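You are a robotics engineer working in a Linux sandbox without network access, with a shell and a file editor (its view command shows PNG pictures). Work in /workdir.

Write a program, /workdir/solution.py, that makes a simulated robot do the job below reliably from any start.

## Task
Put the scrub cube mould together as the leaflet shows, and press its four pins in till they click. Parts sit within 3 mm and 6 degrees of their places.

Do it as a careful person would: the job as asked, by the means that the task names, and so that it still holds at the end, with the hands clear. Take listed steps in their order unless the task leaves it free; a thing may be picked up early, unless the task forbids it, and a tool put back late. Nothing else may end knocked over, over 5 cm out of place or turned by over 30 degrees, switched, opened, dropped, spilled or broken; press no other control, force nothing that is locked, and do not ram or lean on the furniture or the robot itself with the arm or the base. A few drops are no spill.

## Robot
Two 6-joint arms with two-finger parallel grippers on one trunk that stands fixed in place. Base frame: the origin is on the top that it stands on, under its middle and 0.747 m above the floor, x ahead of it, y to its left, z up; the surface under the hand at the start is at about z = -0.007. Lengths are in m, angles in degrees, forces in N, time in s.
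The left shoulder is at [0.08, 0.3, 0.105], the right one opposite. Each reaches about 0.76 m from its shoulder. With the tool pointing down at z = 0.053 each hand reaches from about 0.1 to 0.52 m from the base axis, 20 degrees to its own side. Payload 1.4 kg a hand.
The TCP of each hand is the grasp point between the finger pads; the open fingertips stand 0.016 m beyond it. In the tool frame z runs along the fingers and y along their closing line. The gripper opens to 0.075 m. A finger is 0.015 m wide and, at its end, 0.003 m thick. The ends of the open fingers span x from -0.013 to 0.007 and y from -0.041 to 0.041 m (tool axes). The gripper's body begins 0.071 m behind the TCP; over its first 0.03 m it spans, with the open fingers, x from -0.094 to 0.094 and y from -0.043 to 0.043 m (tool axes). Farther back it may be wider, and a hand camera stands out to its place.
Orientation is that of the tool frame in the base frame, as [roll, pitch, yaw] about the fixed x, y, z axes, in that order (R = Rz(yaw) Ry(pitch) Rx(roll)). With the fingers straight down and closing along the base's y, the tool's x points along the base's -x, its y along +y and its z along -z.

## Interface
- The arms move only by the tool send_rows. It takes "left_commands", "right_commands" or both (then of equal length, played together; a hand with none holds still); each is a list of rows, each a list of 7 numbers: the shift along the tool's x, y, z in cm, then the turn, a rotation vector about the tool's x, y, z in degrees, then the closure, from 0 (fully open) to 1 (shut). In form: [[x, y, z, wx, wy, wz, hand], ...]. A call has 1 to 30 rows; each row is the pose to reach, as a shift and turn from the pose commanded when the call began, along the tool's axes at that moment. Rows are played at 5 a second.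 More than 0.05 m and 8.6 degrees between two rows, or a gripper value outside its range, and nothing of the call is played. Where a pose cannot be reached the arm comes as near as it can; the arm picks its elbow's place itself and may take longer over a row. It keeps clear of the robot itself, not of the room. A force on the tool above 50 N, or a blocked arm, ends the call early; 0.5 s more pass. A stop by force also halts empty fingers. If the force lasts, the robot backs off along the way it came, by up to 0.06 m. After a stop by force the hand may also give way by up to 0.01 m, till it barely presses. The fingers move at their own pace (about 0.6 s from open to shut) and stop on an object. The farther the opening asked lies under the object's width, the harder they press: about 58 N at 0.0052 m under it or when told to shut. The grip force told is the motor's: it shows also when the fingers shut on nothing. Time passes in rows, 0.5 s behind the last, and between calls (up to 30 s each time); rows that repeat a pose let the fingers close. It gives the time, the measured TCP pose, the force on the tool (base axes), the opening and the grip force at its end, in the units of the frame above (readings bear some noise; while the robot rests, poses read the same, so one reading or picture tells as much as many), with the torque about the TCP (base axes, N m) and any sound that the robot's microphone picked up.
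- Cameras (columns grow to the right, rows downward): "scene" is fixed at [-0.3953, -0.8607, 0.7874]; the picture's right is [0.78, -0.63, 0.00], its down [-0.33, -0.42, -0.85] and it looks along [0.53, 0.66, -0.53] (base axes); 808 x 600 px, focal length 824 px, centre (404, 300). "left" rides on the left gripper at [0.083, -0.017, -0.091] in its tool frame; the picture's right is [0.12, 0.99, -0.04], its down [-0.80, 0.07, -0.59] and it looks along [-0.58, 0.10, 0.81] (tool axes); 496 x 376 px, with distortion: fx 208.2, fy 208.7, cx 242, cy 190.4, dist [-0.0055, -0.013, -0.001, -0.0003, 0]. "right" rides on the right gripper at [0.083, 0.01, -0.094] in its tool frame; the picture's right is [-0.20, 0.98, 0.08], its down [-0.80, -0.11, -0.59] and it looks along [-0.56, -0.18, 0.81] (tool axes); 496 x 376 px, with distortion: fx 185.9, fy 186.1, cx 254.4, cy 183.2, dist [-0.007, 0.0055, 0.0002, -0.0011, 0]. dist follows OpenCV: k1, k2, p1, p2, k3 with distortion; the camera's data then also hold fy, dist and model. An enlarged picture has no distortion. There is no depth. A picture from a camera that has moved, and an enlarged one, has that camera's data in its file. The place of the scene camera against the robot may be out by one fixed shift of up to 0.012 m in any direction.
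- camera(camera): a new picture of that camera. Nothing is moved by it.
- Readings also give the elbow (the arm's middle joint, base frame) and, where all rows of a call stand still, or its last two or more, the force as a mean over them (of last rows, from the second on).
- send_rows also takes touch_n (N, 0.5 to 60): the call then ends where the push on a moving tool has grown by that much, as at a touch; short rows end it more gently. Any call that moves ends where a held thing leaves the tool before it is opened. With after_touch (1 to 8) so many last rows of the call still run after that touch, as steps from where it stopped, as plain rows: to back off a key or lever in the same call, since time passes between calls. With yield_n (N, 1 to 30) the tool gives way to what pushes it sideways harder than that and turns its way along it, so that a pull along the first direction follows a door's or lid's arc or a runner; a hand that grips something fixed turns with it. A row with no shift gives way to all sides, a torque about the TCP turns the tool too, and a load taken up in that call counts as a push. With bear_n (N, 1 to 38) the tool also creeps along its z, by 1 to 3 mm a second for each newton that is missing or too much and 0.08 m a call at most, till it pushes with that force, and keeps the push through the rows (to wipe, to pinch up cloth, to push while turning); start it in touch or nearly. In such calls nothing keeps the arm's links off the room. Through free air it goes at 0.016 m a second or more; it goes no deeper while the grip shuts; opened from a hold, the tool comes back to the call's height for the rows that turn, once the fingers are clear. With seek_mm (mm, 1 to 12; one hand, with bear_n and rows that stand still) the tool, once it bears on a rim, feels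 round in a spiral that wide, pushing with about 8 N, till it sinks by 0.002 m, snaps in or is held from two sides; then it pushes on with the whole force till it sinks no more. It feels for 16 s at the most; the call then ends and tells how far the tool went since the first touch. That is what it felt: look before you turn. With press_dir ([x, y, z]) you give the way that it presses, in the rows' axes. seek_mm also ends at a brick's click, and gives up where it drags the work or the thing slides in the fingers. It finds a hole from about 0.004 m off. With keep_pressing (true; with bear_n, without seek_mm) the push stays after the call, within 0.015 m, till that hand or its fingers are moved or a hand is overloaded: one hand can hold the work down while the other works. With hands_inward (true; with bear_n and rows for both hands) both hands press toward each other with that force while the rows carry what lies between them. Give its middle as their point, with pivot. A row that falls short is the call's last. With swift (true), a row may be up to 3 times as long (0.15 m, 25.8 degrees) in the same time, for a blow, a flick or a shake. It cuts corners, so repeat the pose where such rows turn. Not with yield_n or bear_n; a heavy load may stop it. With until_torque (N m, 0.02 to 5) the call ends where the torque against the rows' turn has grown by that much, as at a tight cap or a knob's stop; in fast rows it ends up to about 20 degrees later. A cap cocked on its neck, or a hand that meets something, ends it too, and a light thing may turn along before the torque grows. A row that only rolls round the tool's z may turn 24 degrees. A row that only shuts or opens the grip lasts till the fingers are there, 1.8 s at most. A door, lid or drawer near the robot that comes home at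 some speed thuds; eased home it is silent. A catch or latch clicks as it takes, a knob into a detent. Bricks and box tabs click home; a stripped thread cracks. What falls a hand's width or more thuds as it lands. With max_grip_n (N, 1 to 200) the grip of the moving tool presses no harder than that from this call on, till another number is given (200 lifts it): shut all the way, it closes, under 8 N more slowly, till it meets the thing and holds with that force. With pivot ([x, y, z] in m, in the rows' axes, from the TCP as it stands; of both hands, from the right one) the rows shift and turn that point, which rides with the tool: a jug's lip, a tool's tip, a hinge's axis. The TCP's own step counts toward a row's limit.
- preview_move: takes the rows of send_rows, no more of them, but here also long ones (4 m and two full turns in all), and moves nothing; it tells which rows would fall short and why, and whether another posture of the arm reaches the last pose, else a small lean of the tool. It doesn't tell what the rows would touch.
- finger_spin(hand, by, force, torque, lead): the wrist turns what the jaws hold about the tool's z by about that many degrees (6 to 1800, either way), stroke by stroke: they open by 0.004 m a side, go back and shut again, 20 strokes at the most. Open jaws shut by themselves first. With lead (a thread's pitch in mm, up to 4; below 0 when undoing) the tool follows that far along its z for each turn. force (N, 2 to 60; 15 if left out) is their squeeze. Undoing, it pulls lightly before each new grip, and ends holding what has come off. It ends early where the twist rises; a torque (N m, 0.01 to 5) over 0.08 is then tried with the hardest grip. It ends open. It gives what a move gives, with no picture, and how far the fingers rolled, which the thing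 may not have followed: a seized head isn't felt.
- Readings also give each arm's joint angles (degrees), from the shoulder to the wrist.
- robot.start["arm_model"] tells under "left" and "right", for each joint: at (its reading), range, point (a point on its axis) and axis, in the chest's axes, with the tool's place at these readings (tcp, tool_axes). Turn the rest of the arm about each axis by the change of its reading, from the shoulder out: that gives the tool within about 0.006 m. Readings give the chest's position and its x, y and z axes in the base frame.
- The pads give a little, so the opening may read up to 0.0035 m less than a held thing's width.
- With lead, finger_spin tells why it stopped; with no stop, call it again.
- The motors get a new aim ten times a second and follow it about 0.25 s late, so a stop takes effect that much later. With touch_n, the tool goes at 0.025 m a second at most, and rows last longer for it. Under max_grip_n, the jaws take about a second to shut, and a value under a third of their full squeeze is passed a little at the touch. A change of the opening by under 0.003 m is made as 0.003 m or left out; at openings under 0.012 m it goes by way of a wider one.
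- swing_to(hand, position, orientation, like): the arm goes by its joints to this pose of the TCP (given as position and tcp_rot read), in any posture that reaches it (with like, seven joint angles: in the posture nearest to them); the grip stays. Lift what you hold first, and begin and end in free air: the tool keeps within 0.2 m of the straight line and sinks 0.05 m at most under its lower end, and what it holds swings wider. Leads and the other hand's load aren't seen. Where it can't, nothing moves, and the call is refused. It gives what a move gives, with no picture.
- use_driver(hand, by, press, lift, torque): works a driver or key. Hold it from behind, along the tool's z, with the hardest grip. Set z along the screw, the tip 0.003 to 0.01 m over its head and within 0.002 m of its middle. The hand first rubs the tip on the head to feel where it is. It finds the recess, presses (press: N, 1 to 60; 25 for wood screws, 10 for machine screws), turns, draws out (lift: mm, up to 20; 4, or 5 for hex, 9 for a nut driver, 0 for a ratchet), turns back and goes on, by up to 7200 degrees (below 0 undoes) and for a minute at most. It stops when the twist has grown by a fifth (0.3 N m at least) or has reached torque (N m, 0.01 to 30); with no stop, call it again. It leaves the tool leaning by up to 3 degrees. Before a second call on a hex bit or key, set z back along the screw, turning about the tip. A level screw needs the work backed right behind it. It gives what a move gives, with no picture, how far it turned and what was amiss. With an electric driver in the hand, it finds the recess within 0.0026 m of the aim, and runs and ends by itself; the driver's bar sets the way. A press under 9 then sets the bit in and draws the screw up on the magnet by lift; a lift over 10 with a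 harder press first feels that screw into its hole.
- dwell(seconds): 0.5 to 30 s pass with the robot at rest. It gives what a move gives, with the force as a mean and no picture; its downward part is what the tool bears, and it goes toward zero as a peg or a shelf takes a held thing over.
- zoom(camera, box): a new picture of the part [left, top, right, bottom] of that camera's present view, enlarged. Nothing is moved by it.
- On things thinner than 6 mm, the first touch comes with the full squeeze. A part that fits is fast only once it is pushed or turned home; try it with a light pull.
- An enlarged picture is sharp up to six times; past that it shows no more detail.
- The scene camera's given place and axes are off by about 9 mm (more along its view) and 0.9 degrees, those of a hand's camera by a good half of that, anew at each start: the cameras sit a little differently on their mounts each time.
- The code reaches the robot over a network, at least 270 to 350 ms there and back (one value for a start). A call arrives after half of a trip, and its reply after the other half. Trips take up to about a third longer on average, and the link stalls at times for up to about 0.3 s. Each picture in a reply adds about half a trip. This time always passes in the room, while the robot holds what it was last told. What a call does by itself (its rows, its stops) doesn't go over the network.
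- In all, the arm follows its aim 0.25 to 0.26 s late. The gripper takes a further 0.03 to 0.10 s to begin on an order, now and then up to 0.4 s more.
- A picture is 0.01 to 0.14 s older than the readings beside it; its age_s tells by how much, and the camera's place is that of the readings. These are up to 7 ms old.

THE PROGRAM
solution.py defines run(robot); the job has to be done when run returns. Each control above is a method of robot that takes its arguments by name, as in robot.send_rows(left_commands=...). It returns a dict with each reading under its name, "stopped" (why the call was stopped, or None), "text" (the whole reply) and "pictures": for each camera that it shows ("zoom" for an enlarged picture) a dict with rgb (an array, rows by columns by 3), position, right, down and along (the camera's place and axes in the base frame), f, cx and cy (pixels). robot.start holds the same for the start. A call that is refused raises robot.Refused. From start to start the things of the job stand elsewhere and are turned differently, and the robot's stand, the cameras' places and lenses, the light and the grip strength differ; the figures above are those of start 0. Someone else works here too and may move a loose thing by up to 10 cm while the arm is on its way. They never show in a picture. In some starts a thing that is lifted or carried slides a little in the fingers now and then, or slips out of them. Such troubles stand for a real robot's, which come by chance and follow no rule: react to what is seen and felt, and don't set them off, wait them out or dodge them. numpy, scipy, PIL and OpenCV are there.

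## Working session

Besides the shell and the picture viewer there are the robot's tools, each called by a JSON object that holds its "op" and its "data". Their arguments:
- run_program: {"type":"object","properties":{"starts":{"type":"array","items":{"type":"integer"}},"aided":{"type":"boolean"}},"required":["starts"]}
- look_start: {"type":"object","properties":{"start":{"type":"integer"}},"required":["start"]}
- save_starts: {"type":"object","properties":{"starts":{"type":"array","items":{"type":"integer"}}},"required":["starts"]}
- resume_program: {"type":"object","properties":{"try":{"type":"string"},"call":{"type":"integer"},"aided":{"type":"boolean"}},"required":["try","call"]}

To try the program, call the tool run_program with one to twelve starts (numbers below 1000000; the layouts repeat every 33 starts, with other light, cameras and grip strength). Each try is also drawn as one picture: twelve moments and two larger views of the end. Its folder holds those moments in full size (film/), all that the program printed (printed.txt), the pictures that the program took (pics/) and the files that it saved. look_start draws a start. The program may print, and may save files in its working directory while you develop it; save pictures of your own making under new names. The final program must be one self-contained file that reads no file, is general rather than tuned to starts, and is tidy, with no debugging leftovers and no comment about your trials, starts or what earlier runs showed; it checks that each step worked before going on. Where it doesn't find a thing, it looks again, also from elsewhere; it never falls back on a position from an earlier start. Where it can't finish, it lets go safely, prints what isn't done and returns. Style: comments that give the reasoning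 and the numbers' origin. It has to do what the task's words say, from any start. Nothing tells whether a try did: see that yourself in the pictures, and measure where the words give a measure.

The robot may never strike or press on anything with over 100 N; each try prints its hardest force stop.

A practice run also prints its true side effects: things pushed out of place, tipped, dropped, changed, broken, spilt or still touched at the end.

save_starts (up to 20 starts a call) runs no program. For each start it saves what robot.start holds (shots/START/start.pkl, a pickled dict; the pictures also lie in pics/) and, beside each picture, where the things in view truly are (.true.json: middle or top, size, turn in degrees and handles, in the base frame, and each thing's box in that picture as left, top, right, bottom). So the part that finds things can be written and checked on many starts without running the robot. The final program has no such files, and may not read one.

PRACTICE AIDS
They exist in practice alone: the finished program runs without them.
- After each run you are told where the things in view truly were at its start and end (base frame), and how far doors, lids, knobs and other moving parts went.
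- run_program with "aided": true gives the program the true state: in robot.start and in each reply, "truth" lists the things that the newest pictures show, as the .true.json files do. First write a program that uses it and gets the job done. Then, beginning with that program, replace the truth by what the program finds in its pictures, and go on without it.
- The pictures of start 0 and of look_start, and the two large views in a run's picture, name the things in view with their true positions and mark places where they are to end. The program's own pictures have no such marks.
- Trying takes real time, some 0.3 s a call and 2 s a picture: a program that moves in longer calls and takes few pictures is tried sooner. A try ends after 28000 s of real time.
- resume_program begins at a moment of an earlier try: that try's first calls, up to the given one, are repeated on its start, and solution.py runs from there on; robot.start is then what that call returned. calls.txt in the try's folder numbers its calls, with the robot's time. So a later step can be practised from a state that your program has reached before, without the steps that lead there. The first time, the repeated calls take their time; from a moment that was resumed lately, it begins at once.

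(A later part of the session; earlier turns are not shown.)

```bash
cd /workdir && cat src/i_hands.py
```

```text
# ---------------------------------------------------------------- handling

HOVER = 0.004  # the gap at which a hand or its load is steered over the place where it is to go down
# Where a part is tried in turn when it doesn't go in: mm along the pads, mm across them, degrees of yaw. The camera
# tells least of a pin's tip along the pads, and of a plate's far end, which the fingers hide.
PIN_TRIES = [(0, 0, 0), (0, 0, 0), (2.5, 0, 0), (-2.5, 0, 0), (5, 0, 0), (-5, 0, 0)]
PLATE_TRIES = [(0, 0, 0), (0, 0, 0), (0, 0, 0.4), (0, 0, -0.4), (0, 0.8, 0), (0, -0.8, 0), (1.2, 0, 0), (-1.2, 0, 0)]
UPRIGHT_COSINE = math.cos(8 * DEG)
IN_PADS = (1, 0, 1, 0, 1, 0)  # the shifts and the turn that a part is free to make between the pads


def steer(arm, measure, tolerance, points=(TIPS,), rounds=5):
    """Bring the tool to the goal that measure gives each time anew, till these points of it are near enough."""
    for _ in range(rounds):
        goal = measure()
        misses = apply(arm.pose, points) - apply(goal, points)
        dbg("   steer", misses.ravel() / MM)
        if norm(misses[:, :2]).max() < tolerance and np.abs(misses[:, Z]).max() < tolerance + 1.5 * MM:
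            break
        (arm.slide if norm(misses).max() > 0.007 else arm.nudge)(goal)
        tolerance *= 1.15
    return goal


def check_grip(arm):
    # The thinnest part is 4 mm thick, and the pads give by about one.
    if arm.held is not None and arm.width < 1.5 * MM:
        name, arm.held = arm.held.name, None
        raise Setback(f"the {name} has slipped out of the fingers")


def feet(shape):
    """A pin's tip, or the two ends of a plate's lower edge."""
    if shape.name == "pin":
        return np.array([(0, 0, PIN_TIP * shape.unit)])
    return np.array([(-shape.half_length, 0, 0), (shape.half_length, 0, 0)])


class Hands(Bench):
    def __init__(self, robot):
        super().__init__(robot)
        self.move = None  # the last one begun
        self.known = set()  # the kinds of parts that have been looked for since anything may have moved them
        self.taken = []  # the parts as they were when they were picked off the table

    def refit(self, arm, part, reach):
        """Note and give the pose of a loose part as the hand's camera now sees it."""
        pin, others = part.shape.name == "pin", self.others(part) + self.other_hand(arm)[:1]
        picture = arm.look(apply(part.pose, 1.3 * part.shape.points) if pin else None)
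        if pin or part.pose[Z, Z] < UPRIGHT_COSINE:
            attitude = frame(part.pose[:3, :3])
            place, share = fit_near([picture], [Part(part.shape, attitude)], frame(origin=part.pose[:3, 3]),
                                    (4, 4, 1.5, 0.7, 0.7, 6), reach, others)
            pose = place @ attitude
        else:
            # What one arm has seen may be as much as 8 mm elsewhere for the other.
            guesses = part.pose @ shift(y=np.array([0, -reach, reach]) * MM)
            pose, _ = best_fit([picture], part.shape, guesses, STANDING_DOUBTS, 6, others)
            pose, share = fit_standing(picture, part.shape, pose, others)
        dbg("refit", gap(part.pose, pose) / np.repeat([MM, DEG], 3), "%.2f" % share)
        if share < (0.4 if pin else 0.5):
            raise Setback(f"the {part.shape.name} isn't where it was")
        part.pose[:] = pose
        return pose

    def straddle(self, arm, part, grip):
        """Bring the open fingers down round a loose part, from high above it. Gives the pose meant for the tool."""
        tool = self.refit(arm, part, 7) @ grip
        heights = np.arange(0, LIFT, MM)
        over = heights[room_for_hand(arm, raised(tool, heights), 0, hulls_of([part])) < HOVER + 2 * MM].max(initial=0.012)
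        # Beside a wall, the hand comes down well away from it, so as not to land on its top, and then goes up to it.
        sides = raised(tool, over) @ shift(y=np.array([-HOVER, HOVER]))
        away = np.diff(np.minimum(room_for_hand(arm, sides, arm.opening, self.boxes(arm, part)), HOVER))[0] / 2
        for aside in (0, 0, 1.5 * MM, -1.5 * MM):
            arm.slide(raised(tool, over) @ shift(y=away))
            tool = self.refit(arm, part, 2) @ grip
            aim = tool @ shift(y=aside - away / 4)
            steer(arm, lambda: raised(aim, over), (0.9 if part.shape.name == "pin" else 1.2) * MM)
            arm.sink(aim, 2.5 * MM, way_up(aim))
            miss = apply(arm.pose, TIPS) - apply(aim, TIPS)
            dbg("straddle", "over %.0f away %.1f" % (over / MM, away / MM), miss / MM, arm.force)
            if miss @ way_up(aim) < 5.5 * MM and norm(miss) < 9 * MM:
                steer(arm, lambda: aim, (1.2 if part.shape.name == "pin" else 2.5) * MM, rounds=2)
                return tool
        raise Setback(f"the fingers have met something beside the {part.shape.name}")

    def pick(self, move):
        arm, part, shape, grip = move.arm, move.part, move.part.shape, move.grip @ move.kind.offset
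        dbg("MOVE", shape.name, move.arm.hand, "%.1f" % move.merit, move.part.pose[:3, 3] / MM, "lean", round(math.acos(min(1, -move.grip[Z, Z])) / DEG), "w", round(move.kind.width / MM), twist(move.kind.offset)[[1, 5]] / (MM, DEG), (inv(self.base) @ move.goal)[:3, 3] / MM, (part.pose @ grip)[Z, :3])
        self.move = move
        arm.failures.append(part.pose @ grip)
        self.travel(arm, arm.joints_for(raised(part.pose @ grip, LIFT)), opening=move.kind.opening)
        tool = self.straddle(arm, part, grip)
        arm.set_opening(0.0)
        dbg("gripped", arm.width / MM, gap(tool, arm.pose) / np.repeat([MM, DEG], 3))
        if abs(arm.width + MM - move.kind.width) > 1.5 * MM + 0.05 * move.kind.width:
            arm.set_opening(move.kind.opening)
            raise Setback(f"the fingers haven't closed on the {shape.name} as they should")
        self.forget(part)
        arm.held, arm.hold = shape, motion(twist(inv(arm.pose) @ tool) * IN_PADS) @ inv(move.grip)
        if self.handing:
            self.other(arm).held = None
            self.other(arm).set_opening(FULL_OPENING)
            self.part_hands()
        else:
            self.taken.append(part)
            self.withdraw(arm, tool)
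        check_grip(arm)
        arm.failures.pop()

    def shove(self, move):
        arm, part = move.arm, move.part
        dbg("SHOVE", part.shape.name, arm.hand, "%.1f" % move.merit, part.pose[:3, 3] / MM, move.goal[:3, 3] / MM, (part.pose @ move.grip)[:3, Z])
        arm.failures.append(part.pose @ move.grip)
        self.travel(arm, arm.joints_for(raised(part.pose @ move.grip, LIFT)), opening=0.0)
        tool = self.straddle(arm, part, move.grip)
        way, spot = unit(gap(part.pose, move.goal)[:3]), apply(inv(self.see_tray(arm.look())[0]), part.pose[:3, 3])
        # Sinking fingertips would jam the part against the tray, which is light and mustn't be dragged along.
        for goal in straight(tool, shift(z=3 * MM) @ move.goal @ move.grip, 0.02, 5 * DEG):
            arm.slide(goal, 0.005)
            dragged = (apply(self.see_tray(arm.look())[0], spot) - part.pose[:3, 3]) @ way
            dbg("shoved", gap(goal, arm.pose)[:3] / MM, arm.force, "%.1f" % (dragged / MM))
            if dragged > 0.01 and norm(spot) < 0.2:
                break
        arm.relax()
        self.withdraw(arm, arm.pose)
        self.known = set()

    def part_hands(self):
        """End a handover: the empty hand draws back and goes out of the way."""
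        for arm in self.arms:
            if self.handing and arm.held is None:
                self.withdraw(arm, arm.pose)
                self.park(arm)
        self.handing = False

    def let_go(self, arm):
        arm.slide(arm.pose)
        arm.held = None
        arm.set_opening(min(arm.width + GAPE, FULL_OPENING))
        self.withdraw(arm, arm.pose)

    def withdraw(self, arm, start):
        """Raise the hand over this pose as far as it reaches, by LIFT at most."""
        poses = raised(start, np.linspace(0, LIFT, 11))
        arm.slide(poses[max(0, np.cumprod(arm.slack(arm.joints_for(poses)) > 0).sum() - 1)], 0.008)

    def see_held(self, arm, picture=None):
        """The pose in the tool of the held part, which may have slid and turned in the plane of the pads."""
        shape, reach = arm.held, 6
        check_grip(arm)
        if shape.name == "pin":
            picture, reach = arm.look(apply(arm.pose @ arm.hold, 1.3 * shape.points)), 2
        elif picture is None:
            picture = arm.look()
        members = [Part(shape, arm.hold)]
        # The camera looks along the pads, so the grip tells the part's tilt better than a picture, unless it has slid.
        pose, share = fit([picture], members, arm.pose, (2, 0.3, 2, 0.2, 3 if shape.name == "pin" else 1, 0.3), reach, self.mould())
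        slid = None, 0
        for x, z, angle in sorted(grid((0, -4, 4, -8, 8), (0, -4, 4, 8, 12), (0, -8, 8, -16, 16)).T, key=norm):
            guess = arm.pose @ shift(x * MM, 0, z * MM) @ turn(Y, angle * DEG)
            slid = best_of([slid, fit([picture], members, guess, (3, 0.3, 3, 0.2, 4, 0.3), reach, self.mould())])
            if max(share, slid[1]) > 0.68:
                break
        dbg("held", twist(inv(arm.pose) @ pose) / np.repeat([MM, DEG], 3), "%.2f" % share)
        if slid[1] < max(share + 0.04, 0.6 if shape.name == "pin" else 0.45):
            if share < 0.45:
                raise Setback(f"the {shape.name} can't be made out between the fingers")
            slip, lasting = twist(inv(arm.pose) @ pose), (shape.name != "pin", 0, 0, 0, 0, 0)
        else:
            slip, lasting = twist(inv(arm.pose) @ slid[0]), IN_PADS
            dbg("slid", slip / np.repeat([MM, DEG], 3), "%.2f" % slid[1])
        seen, arm.hold = motion(slip) @ arm.hold, motion(slip * lasting) @ arm.hold
        return seen

    def glance_at_held(self, arm):
        """The same, where it will do to go by the grip if the fingers hide the part."""
        check_grip(arm)
        with contextlib.suppress(Setback):
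            return self.see_held(arm)
        return arm.hold

    def see_mould(self, picture, reach, load=()):
        base, share = fit_near([picture], self.built, self.base, (4, 4, 3, 0.5, 0.5, 1.5), reach, load)
        dbg("mould", twist(inv(self.base) @ base) / np.repeat([MM, DEG], 3), "%.2f" % share)
        if share < 0.55:
            raise Setback("the mould isn't where it was")
        self.base = base

    def place(self, arm, seat):
        """Set the held part into this seat of the mould."""
        shape, ends = arm.held, feet(arm.held)
        if shape.name == "pin":
            depth, tries, play = (-HEAD_HALF - PIN_TIP - PIN_PROUD) * self.unit, PIN_TRIES, 2.5 * MM
        else:
            depth, tries, play = GROOVE_DEPTH * self.unit if PLATES[shape.name][4] else shape.height, PLATE_TRIES, 1 * MM

        def seated(reach=2):
            """The tool's pose with the part in its seat. Both are seen from one place, so the camera's errors drop out."""
            picture = arm.look()
            hold = self.see_held(arm, picture)
            self.see_mould(picture, reach, [Part(shape, arm.pose @ hold)])
            return self.base @ seat @ inv(hold)

        arm.failures.append(self.base @ seat @ inv(arm.hold))
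        self.travel(arm, arm.joints_for(shift(z=LIFT) @ self.base @ seat @ inv(arm.hold)))
        self.forget_clicks()
        drift = 0
        for forth, aside, yaw in np.array(tries) * (MM, MM, DEG):
            goal = seated(6)
            across = unit(goal[:3, Y] * (1, 1, 0))
            along = np.cross(across, (0, 0, 1))
            over = np.r_[(forth - drift) * along + aside * across + (0, 0, depth + HOVER), 0, 0, yaw]
            arm.slide(shift(z=2 * MM) @ nudged(goal, over))
            goal = steer(arm, lambda: nudged(seated(), over), 0.75 * MM, apply(arm.hold, ends))
            # 7 mm too far makes the soft arm push with about 3 N.
            arm.sink(goal, depth + HOVER + 0.007)
            # Little is seen of a part that is in, so the hold measured before is the truer one.
            hold, goal = arm.hold, seated(3)
            misses = apply(arm.pose @ arm.hold, ends) - apply(goal @ arm.hold, ends)
            dbg("   at", (misses @ np.c_[along, across, (0, 0, 1)]).ravel() / MM, arm.force)
            if self.clicked() or misses[:, Z].max() < min(0.6 * depth, 0.012) and norm(misses[:, :2].mean(0)) < 4.5 * MM:
                if shape.name == "pin" and misses[0, Z] > 1.5 * MM:
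                    # A pin that has only caught in the mouth of its hole would lean over when it is let go.
                    arm.push(arm.command, (2, 4, 6, 8, 8), apply(arm.hold, ends[0]))
                    dbg("   deeper", (apply(arm.pose @ arm.hold, ends) - apply(goal @ arm.hold, ends)).ravel() / MM, arm.force)
                    arm.relax()
                self.built.append(Part(shape, seat))
                self.unchecked = True
                self.let_go(arm)
                return
            # The arm doesn't go quite straight down, and will stray in the same way the next time.
            drift += np.clip((misses.mean(0) @ along - forth) / 2, -play, play)
            arm.hold = hold
            arm.slide(shift(z=depth + 2 * HOVER - misses[:, Z].min()) @ arm.pose)
        raise Setback(f"the {shape.name} doesn't go in")

    def clicked(self):
        return any(arm.heard_click for arm in self.arms)

    def forget_clicks(self):
        for arm in self.arms:
            arm.heard_click = False

    def easiest_goal(self, arm, goals, merits):
        """Of these places for the held part, each with a merit of its own: the best, as (merit, pose)."""
        choices = [easiest(arm, arm.held, [goal], inv(arm.hold)[None], arm.width + GAPE, self.boxes(arm)) for goal in goals]
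        return max(((ease[0] + merit, pose[0]) for (ease, pose), merit in zip(choices, merits)), key=lambda choice: choice[0])

    def put_back(self, arm):
        """Put the held part down where such a part has been taken from or, failing that, on the bare table."""
        places = [part.pose for part in self.taken[::-1] if part.shape is arm.held]
        x, y, yaw, roll = grid(np.arange(0.13, 0.35, 0.05), np.arange(-0.45, 0.46, 0.075), range(0, 180, 45), (-90, 0, 90))
        spare = shift(x, y) @ turn(Z, yaw * DEG) @ turn(X, roll * DEG)
        spare = shift(z=self.table - apply(spare, arm.held.points)[..., Z].min(1)) @ spare
        neighbours = np.less(rooms_round(apply(spare, arm.held.points), 0, self.boxes(arm)), 0.015).sum(0)
        spare = spare[neighbours == 1]  # the table itself
        self.lay_down(arm, [*places, *spare], [0] * len(places) + [LAST_RESORT] * len(spare))
        self.known = set()

    def lay_down(self, arm, places, merits):
        """Put the held part down at the best of these places."""
        merit, pose = self.easiest_goal(arm, places, merits)
        if merit == -np.inf:
            raise Setback(f"the {arm.held.name} can't be put down as it is held")
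        dbg("LAY", "%.1f" % merit, pose[:3, 3] / MM, pose[:3, Z])
        goal = pose @ inv(arm.hold)
        arm.failures.append(goal)
        self.travel(arm, arm.joints_for(raised(goal, LIFT)))
        goal = pose @ inv(self.glance_at_held(arm))
        arm.slide(raised(goal, 2 * HOVER))
        arm.sink(goal, 0.005, way_up(goal))
        dbg("laid", gap(goal, arm.pose)[:3] / MM, arm.force)
        self.loose.append(Part(arm.held, unspun(pose) if arm.held.name == "pin" else pose))
        self.let_go(arm)
        arm.failures.pop()

    def press(self, point, most):
        """Push down on this point of the mould with the shut fingertips, with this force at most, till after a click."""
        hover = 9 * MM  # a pin may stand some millimetres higher than it should
        tools = shift(*point) @ pointing_down(np.arange(0, 360, 15) * DEG) @ shift(PINCH[X, 3], 0, -FINGERTIP - hover)
        merits = np.array([ease(arm, self.base @ tools, 0, self.boxes(arm), 0.012) - norm(apply(self.base, point) - arm.shoulder[:3, 3])
                           for arm in self.arms])
        if merits.max() == -np.inf:
            raise Setback("no hand reaches the place to press")
        arm, tool = self.arms[merits.max(1).argmax()], tools[merits.max(0).argmax()]
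        arm.failures.append(self.base @ tool)
        self.travel(arm, arm.joints_for(shift(z=0.012) @ self.base @ tool), opening=0.0)

        def measure(reach=2):
            self.see_mould(arm.look(), reach)
            return self.base @ tool

        arm.slide(shift(z=2 * MM) @ measure(6))
        arm.sink(steer(arm, measure, 1.0 * MM), hover)
        rest, since_click = arm.command.copy(), 0
        for force in range(4, most + 1, 4):
            arm.push(rest, (force - 2, force))
            off = arm.tips_under(0.8 * force) - apply(self.base @ tool, TIPS)
            dbg("push", force, off / MM, arm.force, arm.reply.get("heard"))
            # The click comes up to 2 mm before the end. Over 8 mm off, the fingertips are about to slide from the pin.
            since_click += self.clicked()
            if since_click > 2 or norm(off[:2]) > 0.008 or off[Z] < -hover - 0.016:
                break
            # The load bends the arm aside, and the fingertips would tip the pin over with them.
            rest[:3, 3] = *(rest[:2, 3] - np.clip(1.5 * off[:2], -4 * MM, 4 * MM)), arm.reading[Z, 3]
        arm.relax()
        self.withdraw(arm, arm.pose)

    def inspect(self, part):
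        """The pose of a part of the mould in the frame of its seat, seen from a slant; None if it isn't there."""
        shape, middle = part.shape, apply(self.base @ part.pose, part.shape.points.mean(0))
        arm = self.arm_for(middle)
        slant = (lambda sights: sights[:, Z]) if shape.name == "pin" else lambda sights: np.abs(sights @ (self.base @ part.pose)[:3, Y])
        self.view(arm, middle, (0.24, 0.28), lambda postures, sights: slant(sights))
        picture = arm.look(apply(self.base, self.built[0].shape.points))
        self.see_mould(picture, 6)
        rest = [Part(other.shape, self.base @ other.pose) for other in self.built if other is not part]
        guesses = self.base @ part.pose @ shift(z=np.array([0, 5, 10, -5, -10]) * MM)
        pose, share = best_fit([picture], shape, guesses, (0.5, 0.3, 5, 0.3, 2, 0.2), 3, rest)
        dbg("rises", shape.name, (apply(inv(self.base @ part.pose) @ pose, feet(shape)) - feet(shape))[:, Z] / MM, "%.2f" % share)
        return inv(self.base @ part.pose) @ pose if share > 0.55 else None
```

```bash
cd /workdir && cat src/j_job.py
```

```text
# ---------------------------------------------------------------- the job

PATIENCE = 30  # steps spent on one part; one that fails counts for three


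class Job(Hands):
    def seats(self, name):
        """Where the leaflet has the parts of this kind, in the base's frame."""
        if name == "pin":
            return shift(*(grid((-1, 1), (-1, 1)).T * HOLE * self.unit).T, (EAR[2] + HEAD_HALF + PIN_PROUD) * self.unit)
        if PLATES[name][4]:
            return [shift(0, y * self.unit, -GROOVE_DEPTH * self.unit) for y, width in GROOVES if 0 < width - PLATES[name][2] < 2]
        return [shift(x=x * self.unit) @ turn(Z, 90 * DEG) for x, width in UP_NOTCHES if 0 < width - PLATES[name][2] < 2]

    def open_seats(self, name):
        taken = [part.pose for part in self.built if part.shape.name == name]
        return [seat for seat in self.seats(name) if all(norm(seat[:2, 3] - pose[:2, 3]) > 0.01 for pose in taken)]

    def moves(self, parts, goals, grips):
        """For each goal that can be served, the best way to bring one of the parts there with one of these grips."""
        shape, best = parts[0].shape, {}
        for arm in (arm for arm in self.arms if arm.held is None):
            picks = [easiest(arm, shape, [part.pose], grips.poses @ grips.offset, grips.opening,
                             self.boxes(arm, part) + hulls_of(self.other_hand(arm)[:1])) for part in parts]
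            takes, starts = (np.array(values) for values in zip(*picks))
            takes += grips.merits
            usable = np.flatnonzero(takes.max(0) > -np.inf)
            for i, goal in enumerate(goals if len(usable) else ()):
                boxes = self.boxes(arm, parts[0] if len(parts) == 1 else None)
                puts, ends = easiest(arm, shape, [goal], grips.poses[usable], grips.width + GAPE, boxes)
                merits = takes[:, usable] + puts
                p, k = np.unravel_index(merits.argmax(), merits.shape)
                if merits.max() > (best[i].merit if i in best else -np.inf):
                    spin = inv(parts[p].pose) @ starts[p, usable[k]]
                    best[i] = Move(merits.max(), arm, parts[p], spin @ grips.poses[usable[k]], grips, ends[k] @ inv(spin))
        return best

    def lies(self, seats, without=None):
        """For each heading, a free place for a pin to lie on or beside the tray, and the merit of setting it in from there."""
        shape, boxes = self.shapes["pin"], self.boxes(self.arms[0], without)
        x, y, yaw = grid((-178, -81, 0, 81), (-18, 24, 67), np.arange(0, 360, 15) * DEG)
        on_tray = np.abs(x) < TRAY[0]
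        lies = (self.trays[LEFT].pose @ shift(x * self.unit, y * self.unit, (TRAY[2] * on_tray + HEAD_RADIUS) * self.unit) @ turn(Z, yaw)
                @ turn(Y, 90 * DEG) @ shift(z=-(PIN_TIP + HEAD_HALF) / 2 * self.unit))
        grips, merits = setting_grips(shape), np.full(len(lies), float(LAST_RESORT))
        for arm in self.arms:
            puts = grips.merits + easiest(arm, shape, seats, grips.poses, grips.opening, boxes)[0]
            slanting = np.isfinite(puts) & (grips.poses[:, Z, Z] > -0.72)
            tools = lies[:, None, None] @ turn(Z, np.array([[0], [math.pi]])) @ grips.poses[slanting]
            merits = np.maximum(merits, (ease(arm, tools, grips.opening, boxes) + puts[slanting]).max((1, 2), initial=-np.inf))
        axes = apply(lies, np.outer(np.linspace(PIN_TIP, HEAD_HALF, 6), (0, 0, self.unit)))
        for pose, low, high in boxes:
            if apply(pose, high)[Z] > self.table + 0.008:
                local = apply(inv(pose), axes)
                merits[norm(local - np.clip(local, low, high)).min(1) < 0.012] = -np.inf
        best = merits.reshape(-1, 24).argmax(0) * 24 + np.arange(24)
        return lies[best], merits[best]

    def edge_moves(self, part, seats):
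        """Yield ever better ways for one arm to take a plate by its edges, so that the other can set it in."""
        shape, best = part.shape, -np.inf
        grips, setting = edge_grips(shape), setting_grips(shape)
        for arm, other in itertools.permutations(self.arms):
            takes, starts = easiest(arm, shape, [part.pose], grips.poses, grips.opening, self.boxes(arm, part))
            puts = [setting.merits + easiest(other, shape, [seat], setting.poses, setting.opening, self.boxes(other, part))[0] for seat in seats]
            for take, start, grip in zip(takes + grips.merits, starts, grips.poses):
                merits = take + np.where(take > best and clear_of(other, shape, grip).any(0), puts, -np.inf).max(1)
                if merits.max() > best:
                    best = merits.max()
                    yield Move(best, arm, part, inv(part.pose) @ start @ grip, grips, seats[merits.argmax()])

    def shoves(self, part):
        """Yield the ways to push a fallen part along itself with the shut fingertips, to where it is easier to grip."""
        shape, pin = part.shape, part.shape.name == "pin"
        ends = apply(part.pose, np.outer((PIN_TIP, HEAD_HALF), (0, 0, self.unit)) if pin else feet(shape) + (0, 0, shape.height / 2))
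        heading, lean, roll = grid(range(0, 360, 15), range(-60, 61, 15), (-15, 0, 15)) * DEG

        def freedom(pose):
            return max(max(easiest(arm, shape, [pose], grips.poses, grips.opening, self.boxes(arm, part))[0] + grips.merits)
                       for arm in self.arms for grips in (carrying_grips(shape)[:3] if pin else [edge_grips(shape)]))

        before = freedom(part.pose)
        for (tail, nose), swerve, distance in itertools.product((ends, ends[::-1]), (0, -10, 10), (30, 60, 90, 120)):
            way = apply(turn(Z, swerve * DEG), unit((nose - tail) * (1, 1, 0)))
            steps = frame(origin=np.outer(np.arange(0, distance + 1, 5) * MM, way))
            # What is lower than a sixth of the part's thickness, it rides over. The table ends 0.31 m from the tray's middle.
            rooms = np.min(rooms_round(apply(steps, [nose]), shape.thickness / 3, self.boxes(self.arms[0], part)), 0)
            inward = min(norm(apply(steps[-1], nose) - pose[:3, 3]) for pose in (self.trays[LEFT].pose, self.base)) < 0.25
            if rooms.min() < min(rooms[0], 0) - MM or pin and not inward or (self.trays[LEFT].pose[:3, 3] - self.tray_homes[LEFT]) @ way > 0.02:
                continue
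            goal = steps[-1] @ part.pose
            after, start = freedom(goal), np.maximum(tail - 0.014 * way, (-1, -1, part.pose[Z, 3] if pin else -1))
            tools = shift(*start) @ pointing_down(heading, lean, roll) @ shift(z=-FINGERTIP)
            for arm in self.arms if after > before + 10 else ():
                merits = ease(arm, steps[::3, None] @ tools, 0, self.boxes(arm, part)).min(0) - np.abs(lean) / (20 * DEG)
                merit = LAST_RESORT + merits.max() + after - distance / 30 - abs(swerve) / 5
                if merit > -np.inf:
                    yield Move(merit, arm, part, inv(part.pose) @ tools[merits.argmax()], None, goal)

    def best_move(self, parts):
        """How best to pick up one of these like parts, to set it in or, failing that, to grip it anew; None if it can't be."""
        shape = parts[0].shape
        seats = self.base @ np.array(self.open_seats(shape.name))
        moves = list(self.moves(parts, seats, setting_grips(shape)).values())
        if good := [move for move in moves if move.merit > LAST_RESORT]:
            # The seat that is hardest to serve gets the first choice of the parts.
            return min(good, key=lambda move: move.merit)
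        for part in parts:
            if shape.name == "pin":
                lies, merits = self.lies(seats, part)
                moves += [move._replace(merit=move.merit + merits[i]) for grips in carrying_grips(shape)
                          for i, move in self.moves([part], lies, grips).items()]
            elif not self.handing:
                moves += self.edge_moves(part, seats)
        return max(moves, key=lambda move: move.merit, default=None)

    def take_one(self, *choices):
        """Pick up a part, from the first of these lists that has one that can be taken well; if none can, free one."""
        moves = []
        for parts in filter(None, choices):
            if all(move.merit <= LAST_RESORT for move in moves) and (move := self.best_move(parts)):
                moves.append(move)
        if all(move.merit <= LAST_RESORT for move in moves) and not self.handing and not self.unchecked:
            moves += [move for part in choices[-1] if part.pose[Z, Z] < UPRIGHT_COSINE for move in self.shoves(part)]
        if not moves:
            raise Setback(f"no arm can take the {choices[-1][0].shape.name} from where it is")
        move = max(moves, key=lambda move: move.merit)
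        (self.pick if move.kind else self.shove)(move)

    def fetch(self, name):
        if name not in self.known or not self.loose_parts(name):
            self.take_stock(name)
        parts = self.loose_parts(name)
        if not parts:
            raise Setback(f"no {name} is to be seen")
        for part, seat in itertools.product(parts, self.open_seats(name)):
            # A pin that stands in its hole only has to be pressed; it may sit so tight that it would lift the mould.
            if name == "pin" and part.pose[Z, Z] > 0.9 and norm(gap(part.pose, self.base @ seat)[:3]) < 0.02:
                self.forget(part)
                self.built.append(Part(part.shape, seat))
                self.unchecked = True
                return
        # What has fallen is in the way of the rest.
        self.take_one([part for part in parts if self.on_base(part) or name in PLATES and not self.stands(part)], parts)

    def stands(self, plate):
        return plate.pose[Z, Z] > UPRIGHT_COSINE and plate.pose[Z, 3] < self.table + 0.01

    def offer(self, giver):
        """The posture in which this arm best holds its plate upright in the air, for the other to take; or None."""
        shape, taker, grips = giver.held, self.other(giver), setting_grips(giver.held)
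        seats = self.base @ np.array(self.open_seats(shape.name))
        puts = grips.merits + easiest(taker, shape, seats, grips.poses, grips.opening, self.boxes(taker))[0]
        puts = np.where(clear_of(taker, shape, inv(giver.hold)), puts, -np.inf)
        leans = grips.poses[:, X, Z]
        chosen = np.isfinite(puts) & (puts >= np.where(leans[:, None] == leans, puts[:, None], -np.inf).max(-1))  # the best of each lean
        x, y, z, yaw, tilt = grid(np.arange(0.2, 0.41, 0.05), np.arange(-0.2, 0.21, 0.05), (0.1, 0.12), range(0, 360, 15), (-25, 0, 25))
        plates = shift(x, y, self.table + z) @ turn(Z, yaw * DEG) @ turn(X, tilt * DEG)
        tools = plates @ inv(giver.hold)
        postures = giver.joints_for(tools)
        good = np.flatnonzero(np.minimum(giver.slack(postures), giver.slack(giver.joints_for(raised(tools, LIFT)))) > 4 * SLACK)
        good = good[clearances(giver, postures[good], FULL_OPENING, self.boxes(giver, high=True), load_of(giver)).min(1) > 0.01]
        takes = ease(taker, plates[good, None] @ (likenesses(shape)[:, None] @ grips.poses)[chosen], grips.opening, self.boxes(taker))
        # The more good grips the other arm has to choose from, the better.
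        merits = np.log(np.exp(takes + puts[chosen]).sum(1) + 1e-99) - shunned(giver, tools[good])
        return postures[good[merits.argmax()]] if np.isfinite(takes).any() else None

    def hand_over(self, giver):
        """Pass a plate that is held by its edges to the other hand, which takes it by its faces."""
        shape, taker, posture = giver.held, self.other(giver), self.offer(giver)
        if posture is None:
            giver.failures.append(self.move.part.pose @ self.move.grip)
            self.put_back(giver)
            return
        giver.failures.append(giver.pose_at(posture))
        self.travel(giver, posture, high=True)
        check_grip(giver)
        self.handing = True
        dbg("OFFER", (giver.pose @ giver.hold)[:3, 3] / MM, round(yaw_of(giver.pose @ giver.hold) / DEG), giver.joints / DEG)
        self.take_one([self.examine_plate(taker, shape, giver.pose @ giver.hold @ inv(centred(shape).pose))])

    def deliver(self, arm):
        """Set the held part into the mould; one that can't be, as it is held, is put down for a better grip."""
        pin = arm.held.name == "pin"
        self.glance_at_held(arm)
        seats = self.base @ np.array(self.open_seats(arm.held.name))
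        merit, goal = self.easiest_goal(arm, seats, -4 * (norm(seats[:, :3, 3] - self.move.goal[:3, 3]) > 0.015))
        dbg("DELIVER", "%.1f" % merit)
        if merit > (1 if pin else 1.5) * LAST_RESORT:
            self.place(arm, inv(self.base) @ goal)
        elif pin:
            self.lay_down(arm, *self.lies(seats))
        else:
            self.put_back(arm)

    def bring_home(self, part):
        """See to it that the part set in last is all the way down."""
        pin = part.shape.name == "pin"
        if pin and not self.clicked():
            # Push fits take up to 32 N, and a quarter of the commanded force is lost to the joints' friction.
            self.press(apply(part.pose, (0, 0, HEAD_HALF * self.unit)), 44)
        seen, clicked = self.inspect(part), pin and self.clicked()
        if seen is None and not clicked:
            self.built, self.unchecked = self.built[:-1], False
            raise Setback(f"the {part.shape.name} isn't to be seen in its place")
        if pin:
            if seen is not None and seen[Z, 3] + PIN_PROUD * self.unit > (4 if clicked else 1.5) * MM:
                self.forget_clicks()
                raise Setback("the pin hasn't gone home")
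            part.pose[Z, 3] -= PIN_PROUD * self.unit
        elif apply(seen, feet(part.shape))[:, Z].max() > 3 * MM:
            # The plates fit loosely, so one that stands proud rests on something: it has to come out again.
            proud = Part(part.shape, self.base @ self.built.pop().pose @ seen)
            self.loose.append(proud)
            try:
                self.take_one([proud])
            finally:
                self.forget(proud)
                self.unchecked = all(arm.held is None for arm in self.arms)
                self.built += [part] * self.unchecked
        self.unchecked = False

    def take_stock(self, name):
        """Look for the missing parts of this kind and of the kind that shares its tray."""
        if name == "pin":
            self.survey_pins(len(self.open_seats(name)))
            self.known.add(name)
            return
        kinds = [kind for kind in PLATES if PLATES[kind][4] == PLATES[name][4]]
        self.survey({kind: len(self.open_seats(kind)) for kind in kinds})
        self.place_tray(tray_side(name))
        if LEFT not in self.trays:
            raise Setback("not all of the long plates are to be seen")
        for part in self.loose_parts(name):
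            # One picture may show a fallen plate as a standing one, so where a grip has failed, two are taken.
            if any(same_place(part.pose, tool) for arm in self.arms for tool in arm.failures):
                self.forget(part)
                with contextlib.suppress(Setback):
                    part = self.examine_plate(self.arm_for(part.pose[:3, 3]), part.shape, part.pose @ inv(centred(part.shape).pose))
                self.loose.append(part)
        for kind in kinds:
            self.survey_fallen(kind, len(self.open_seats(kind)))
        self.known.update(kinds)

    def recover(self):
        """After a setback: raise the hands, see what they hold, and trust no place before it has been seen again."""
        self.known = set()
        reply, stopped = self.arms[0].robot.dwell(seconds=0.5), any(arm.command is None for arm in self.arms)
        for arm in self.arms:
            arm.read(reply)
            if stopped:
                arm.anchor()
            arm.set_opening(arm.opening)
            with contextlib.suppress(Setback):
                check_grip(arm)
            if arm.pose[Z, 3] < self.table + TALLEST + FINGERTIP:
                self.withdraw(arm, arm.pose)
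        self.part_hands()
        if self.built:
            self.find_mould()

    def next_step(self):
        """What the leaflet has next, as a function and its arguments; None when the mould is finished."""
        if not self.built:
            return (self.set_up,)
        if self.unchecked:
            return self.bring_home, self.built[-1]
        for arm in self.arms:
            if arm.held is not None:
                by_edges = arm.held.name in PLATES and abs(arm.hold[Y, Z]) > 0.7
                return self.hand_over if by_edges else self.deliver, arm
        return next(((self.fetch, name) for name in [*PLATES, "pin"] if self.open_seats(name)), None)

    def work(self):
        """Take step after step, and give up after too many without a further part going home."""
        patience, setback = PATIENCE, None
        while patience > 0:
            try:
                if setback:
                    self.recover()
                save_state(self)
                step, home = self.next_step(), len(self.built) - self.unchecked
                if step is None:
                    return
                step[0](*step[1:])
                patience, setback = patience - 1, None
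                if len(self.built) - self.unchecked > home:
                    patience = PATIENCE
                    for arm in self.arms:
                        arm.failures.clear()
            except (Setback, self.arms[0].robot.Refused) as error:
                dbg("SETBACK", error)
                patience, setback = patience - 3, error
        raise Setback(setback or "the part is handled again and again to no end")

    def leave(self):
        """Put what is still held back where such a part has been, and take the hands away."""
        with contextlib.suppress(Setback):
            self.part_hands()
        for arm in self.arms:
            if arm.held is not None:
                try:
                    self.put_back(arm)
                except Setback as setback:
                    print("The part in hand couldn't be put back:", setback)
        for arm in self.arms:
            with contextlib.suppress(Setback):
                self.park(arm)

    def missing(self):
        home = [part.shape.name for part in self.built[:len(self.built) - self.unchecked]]
        counts = {name: len(self.seats(name)) - home.count(name) for name in [*PLATES, "pin"]}
        return ", ".join(f"{count} x {name}" for name, count in counts.items() if count)


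def run(robot):
    job = Job(robot)
    try:
        job.work()
        print("Done: the mould is together and its four pins are home.")
    except (Setback, robot.Refused) as setback:
        print(f"Not done, as {setback}. Not in place: {job.missing()}.")
    job.leave()
```

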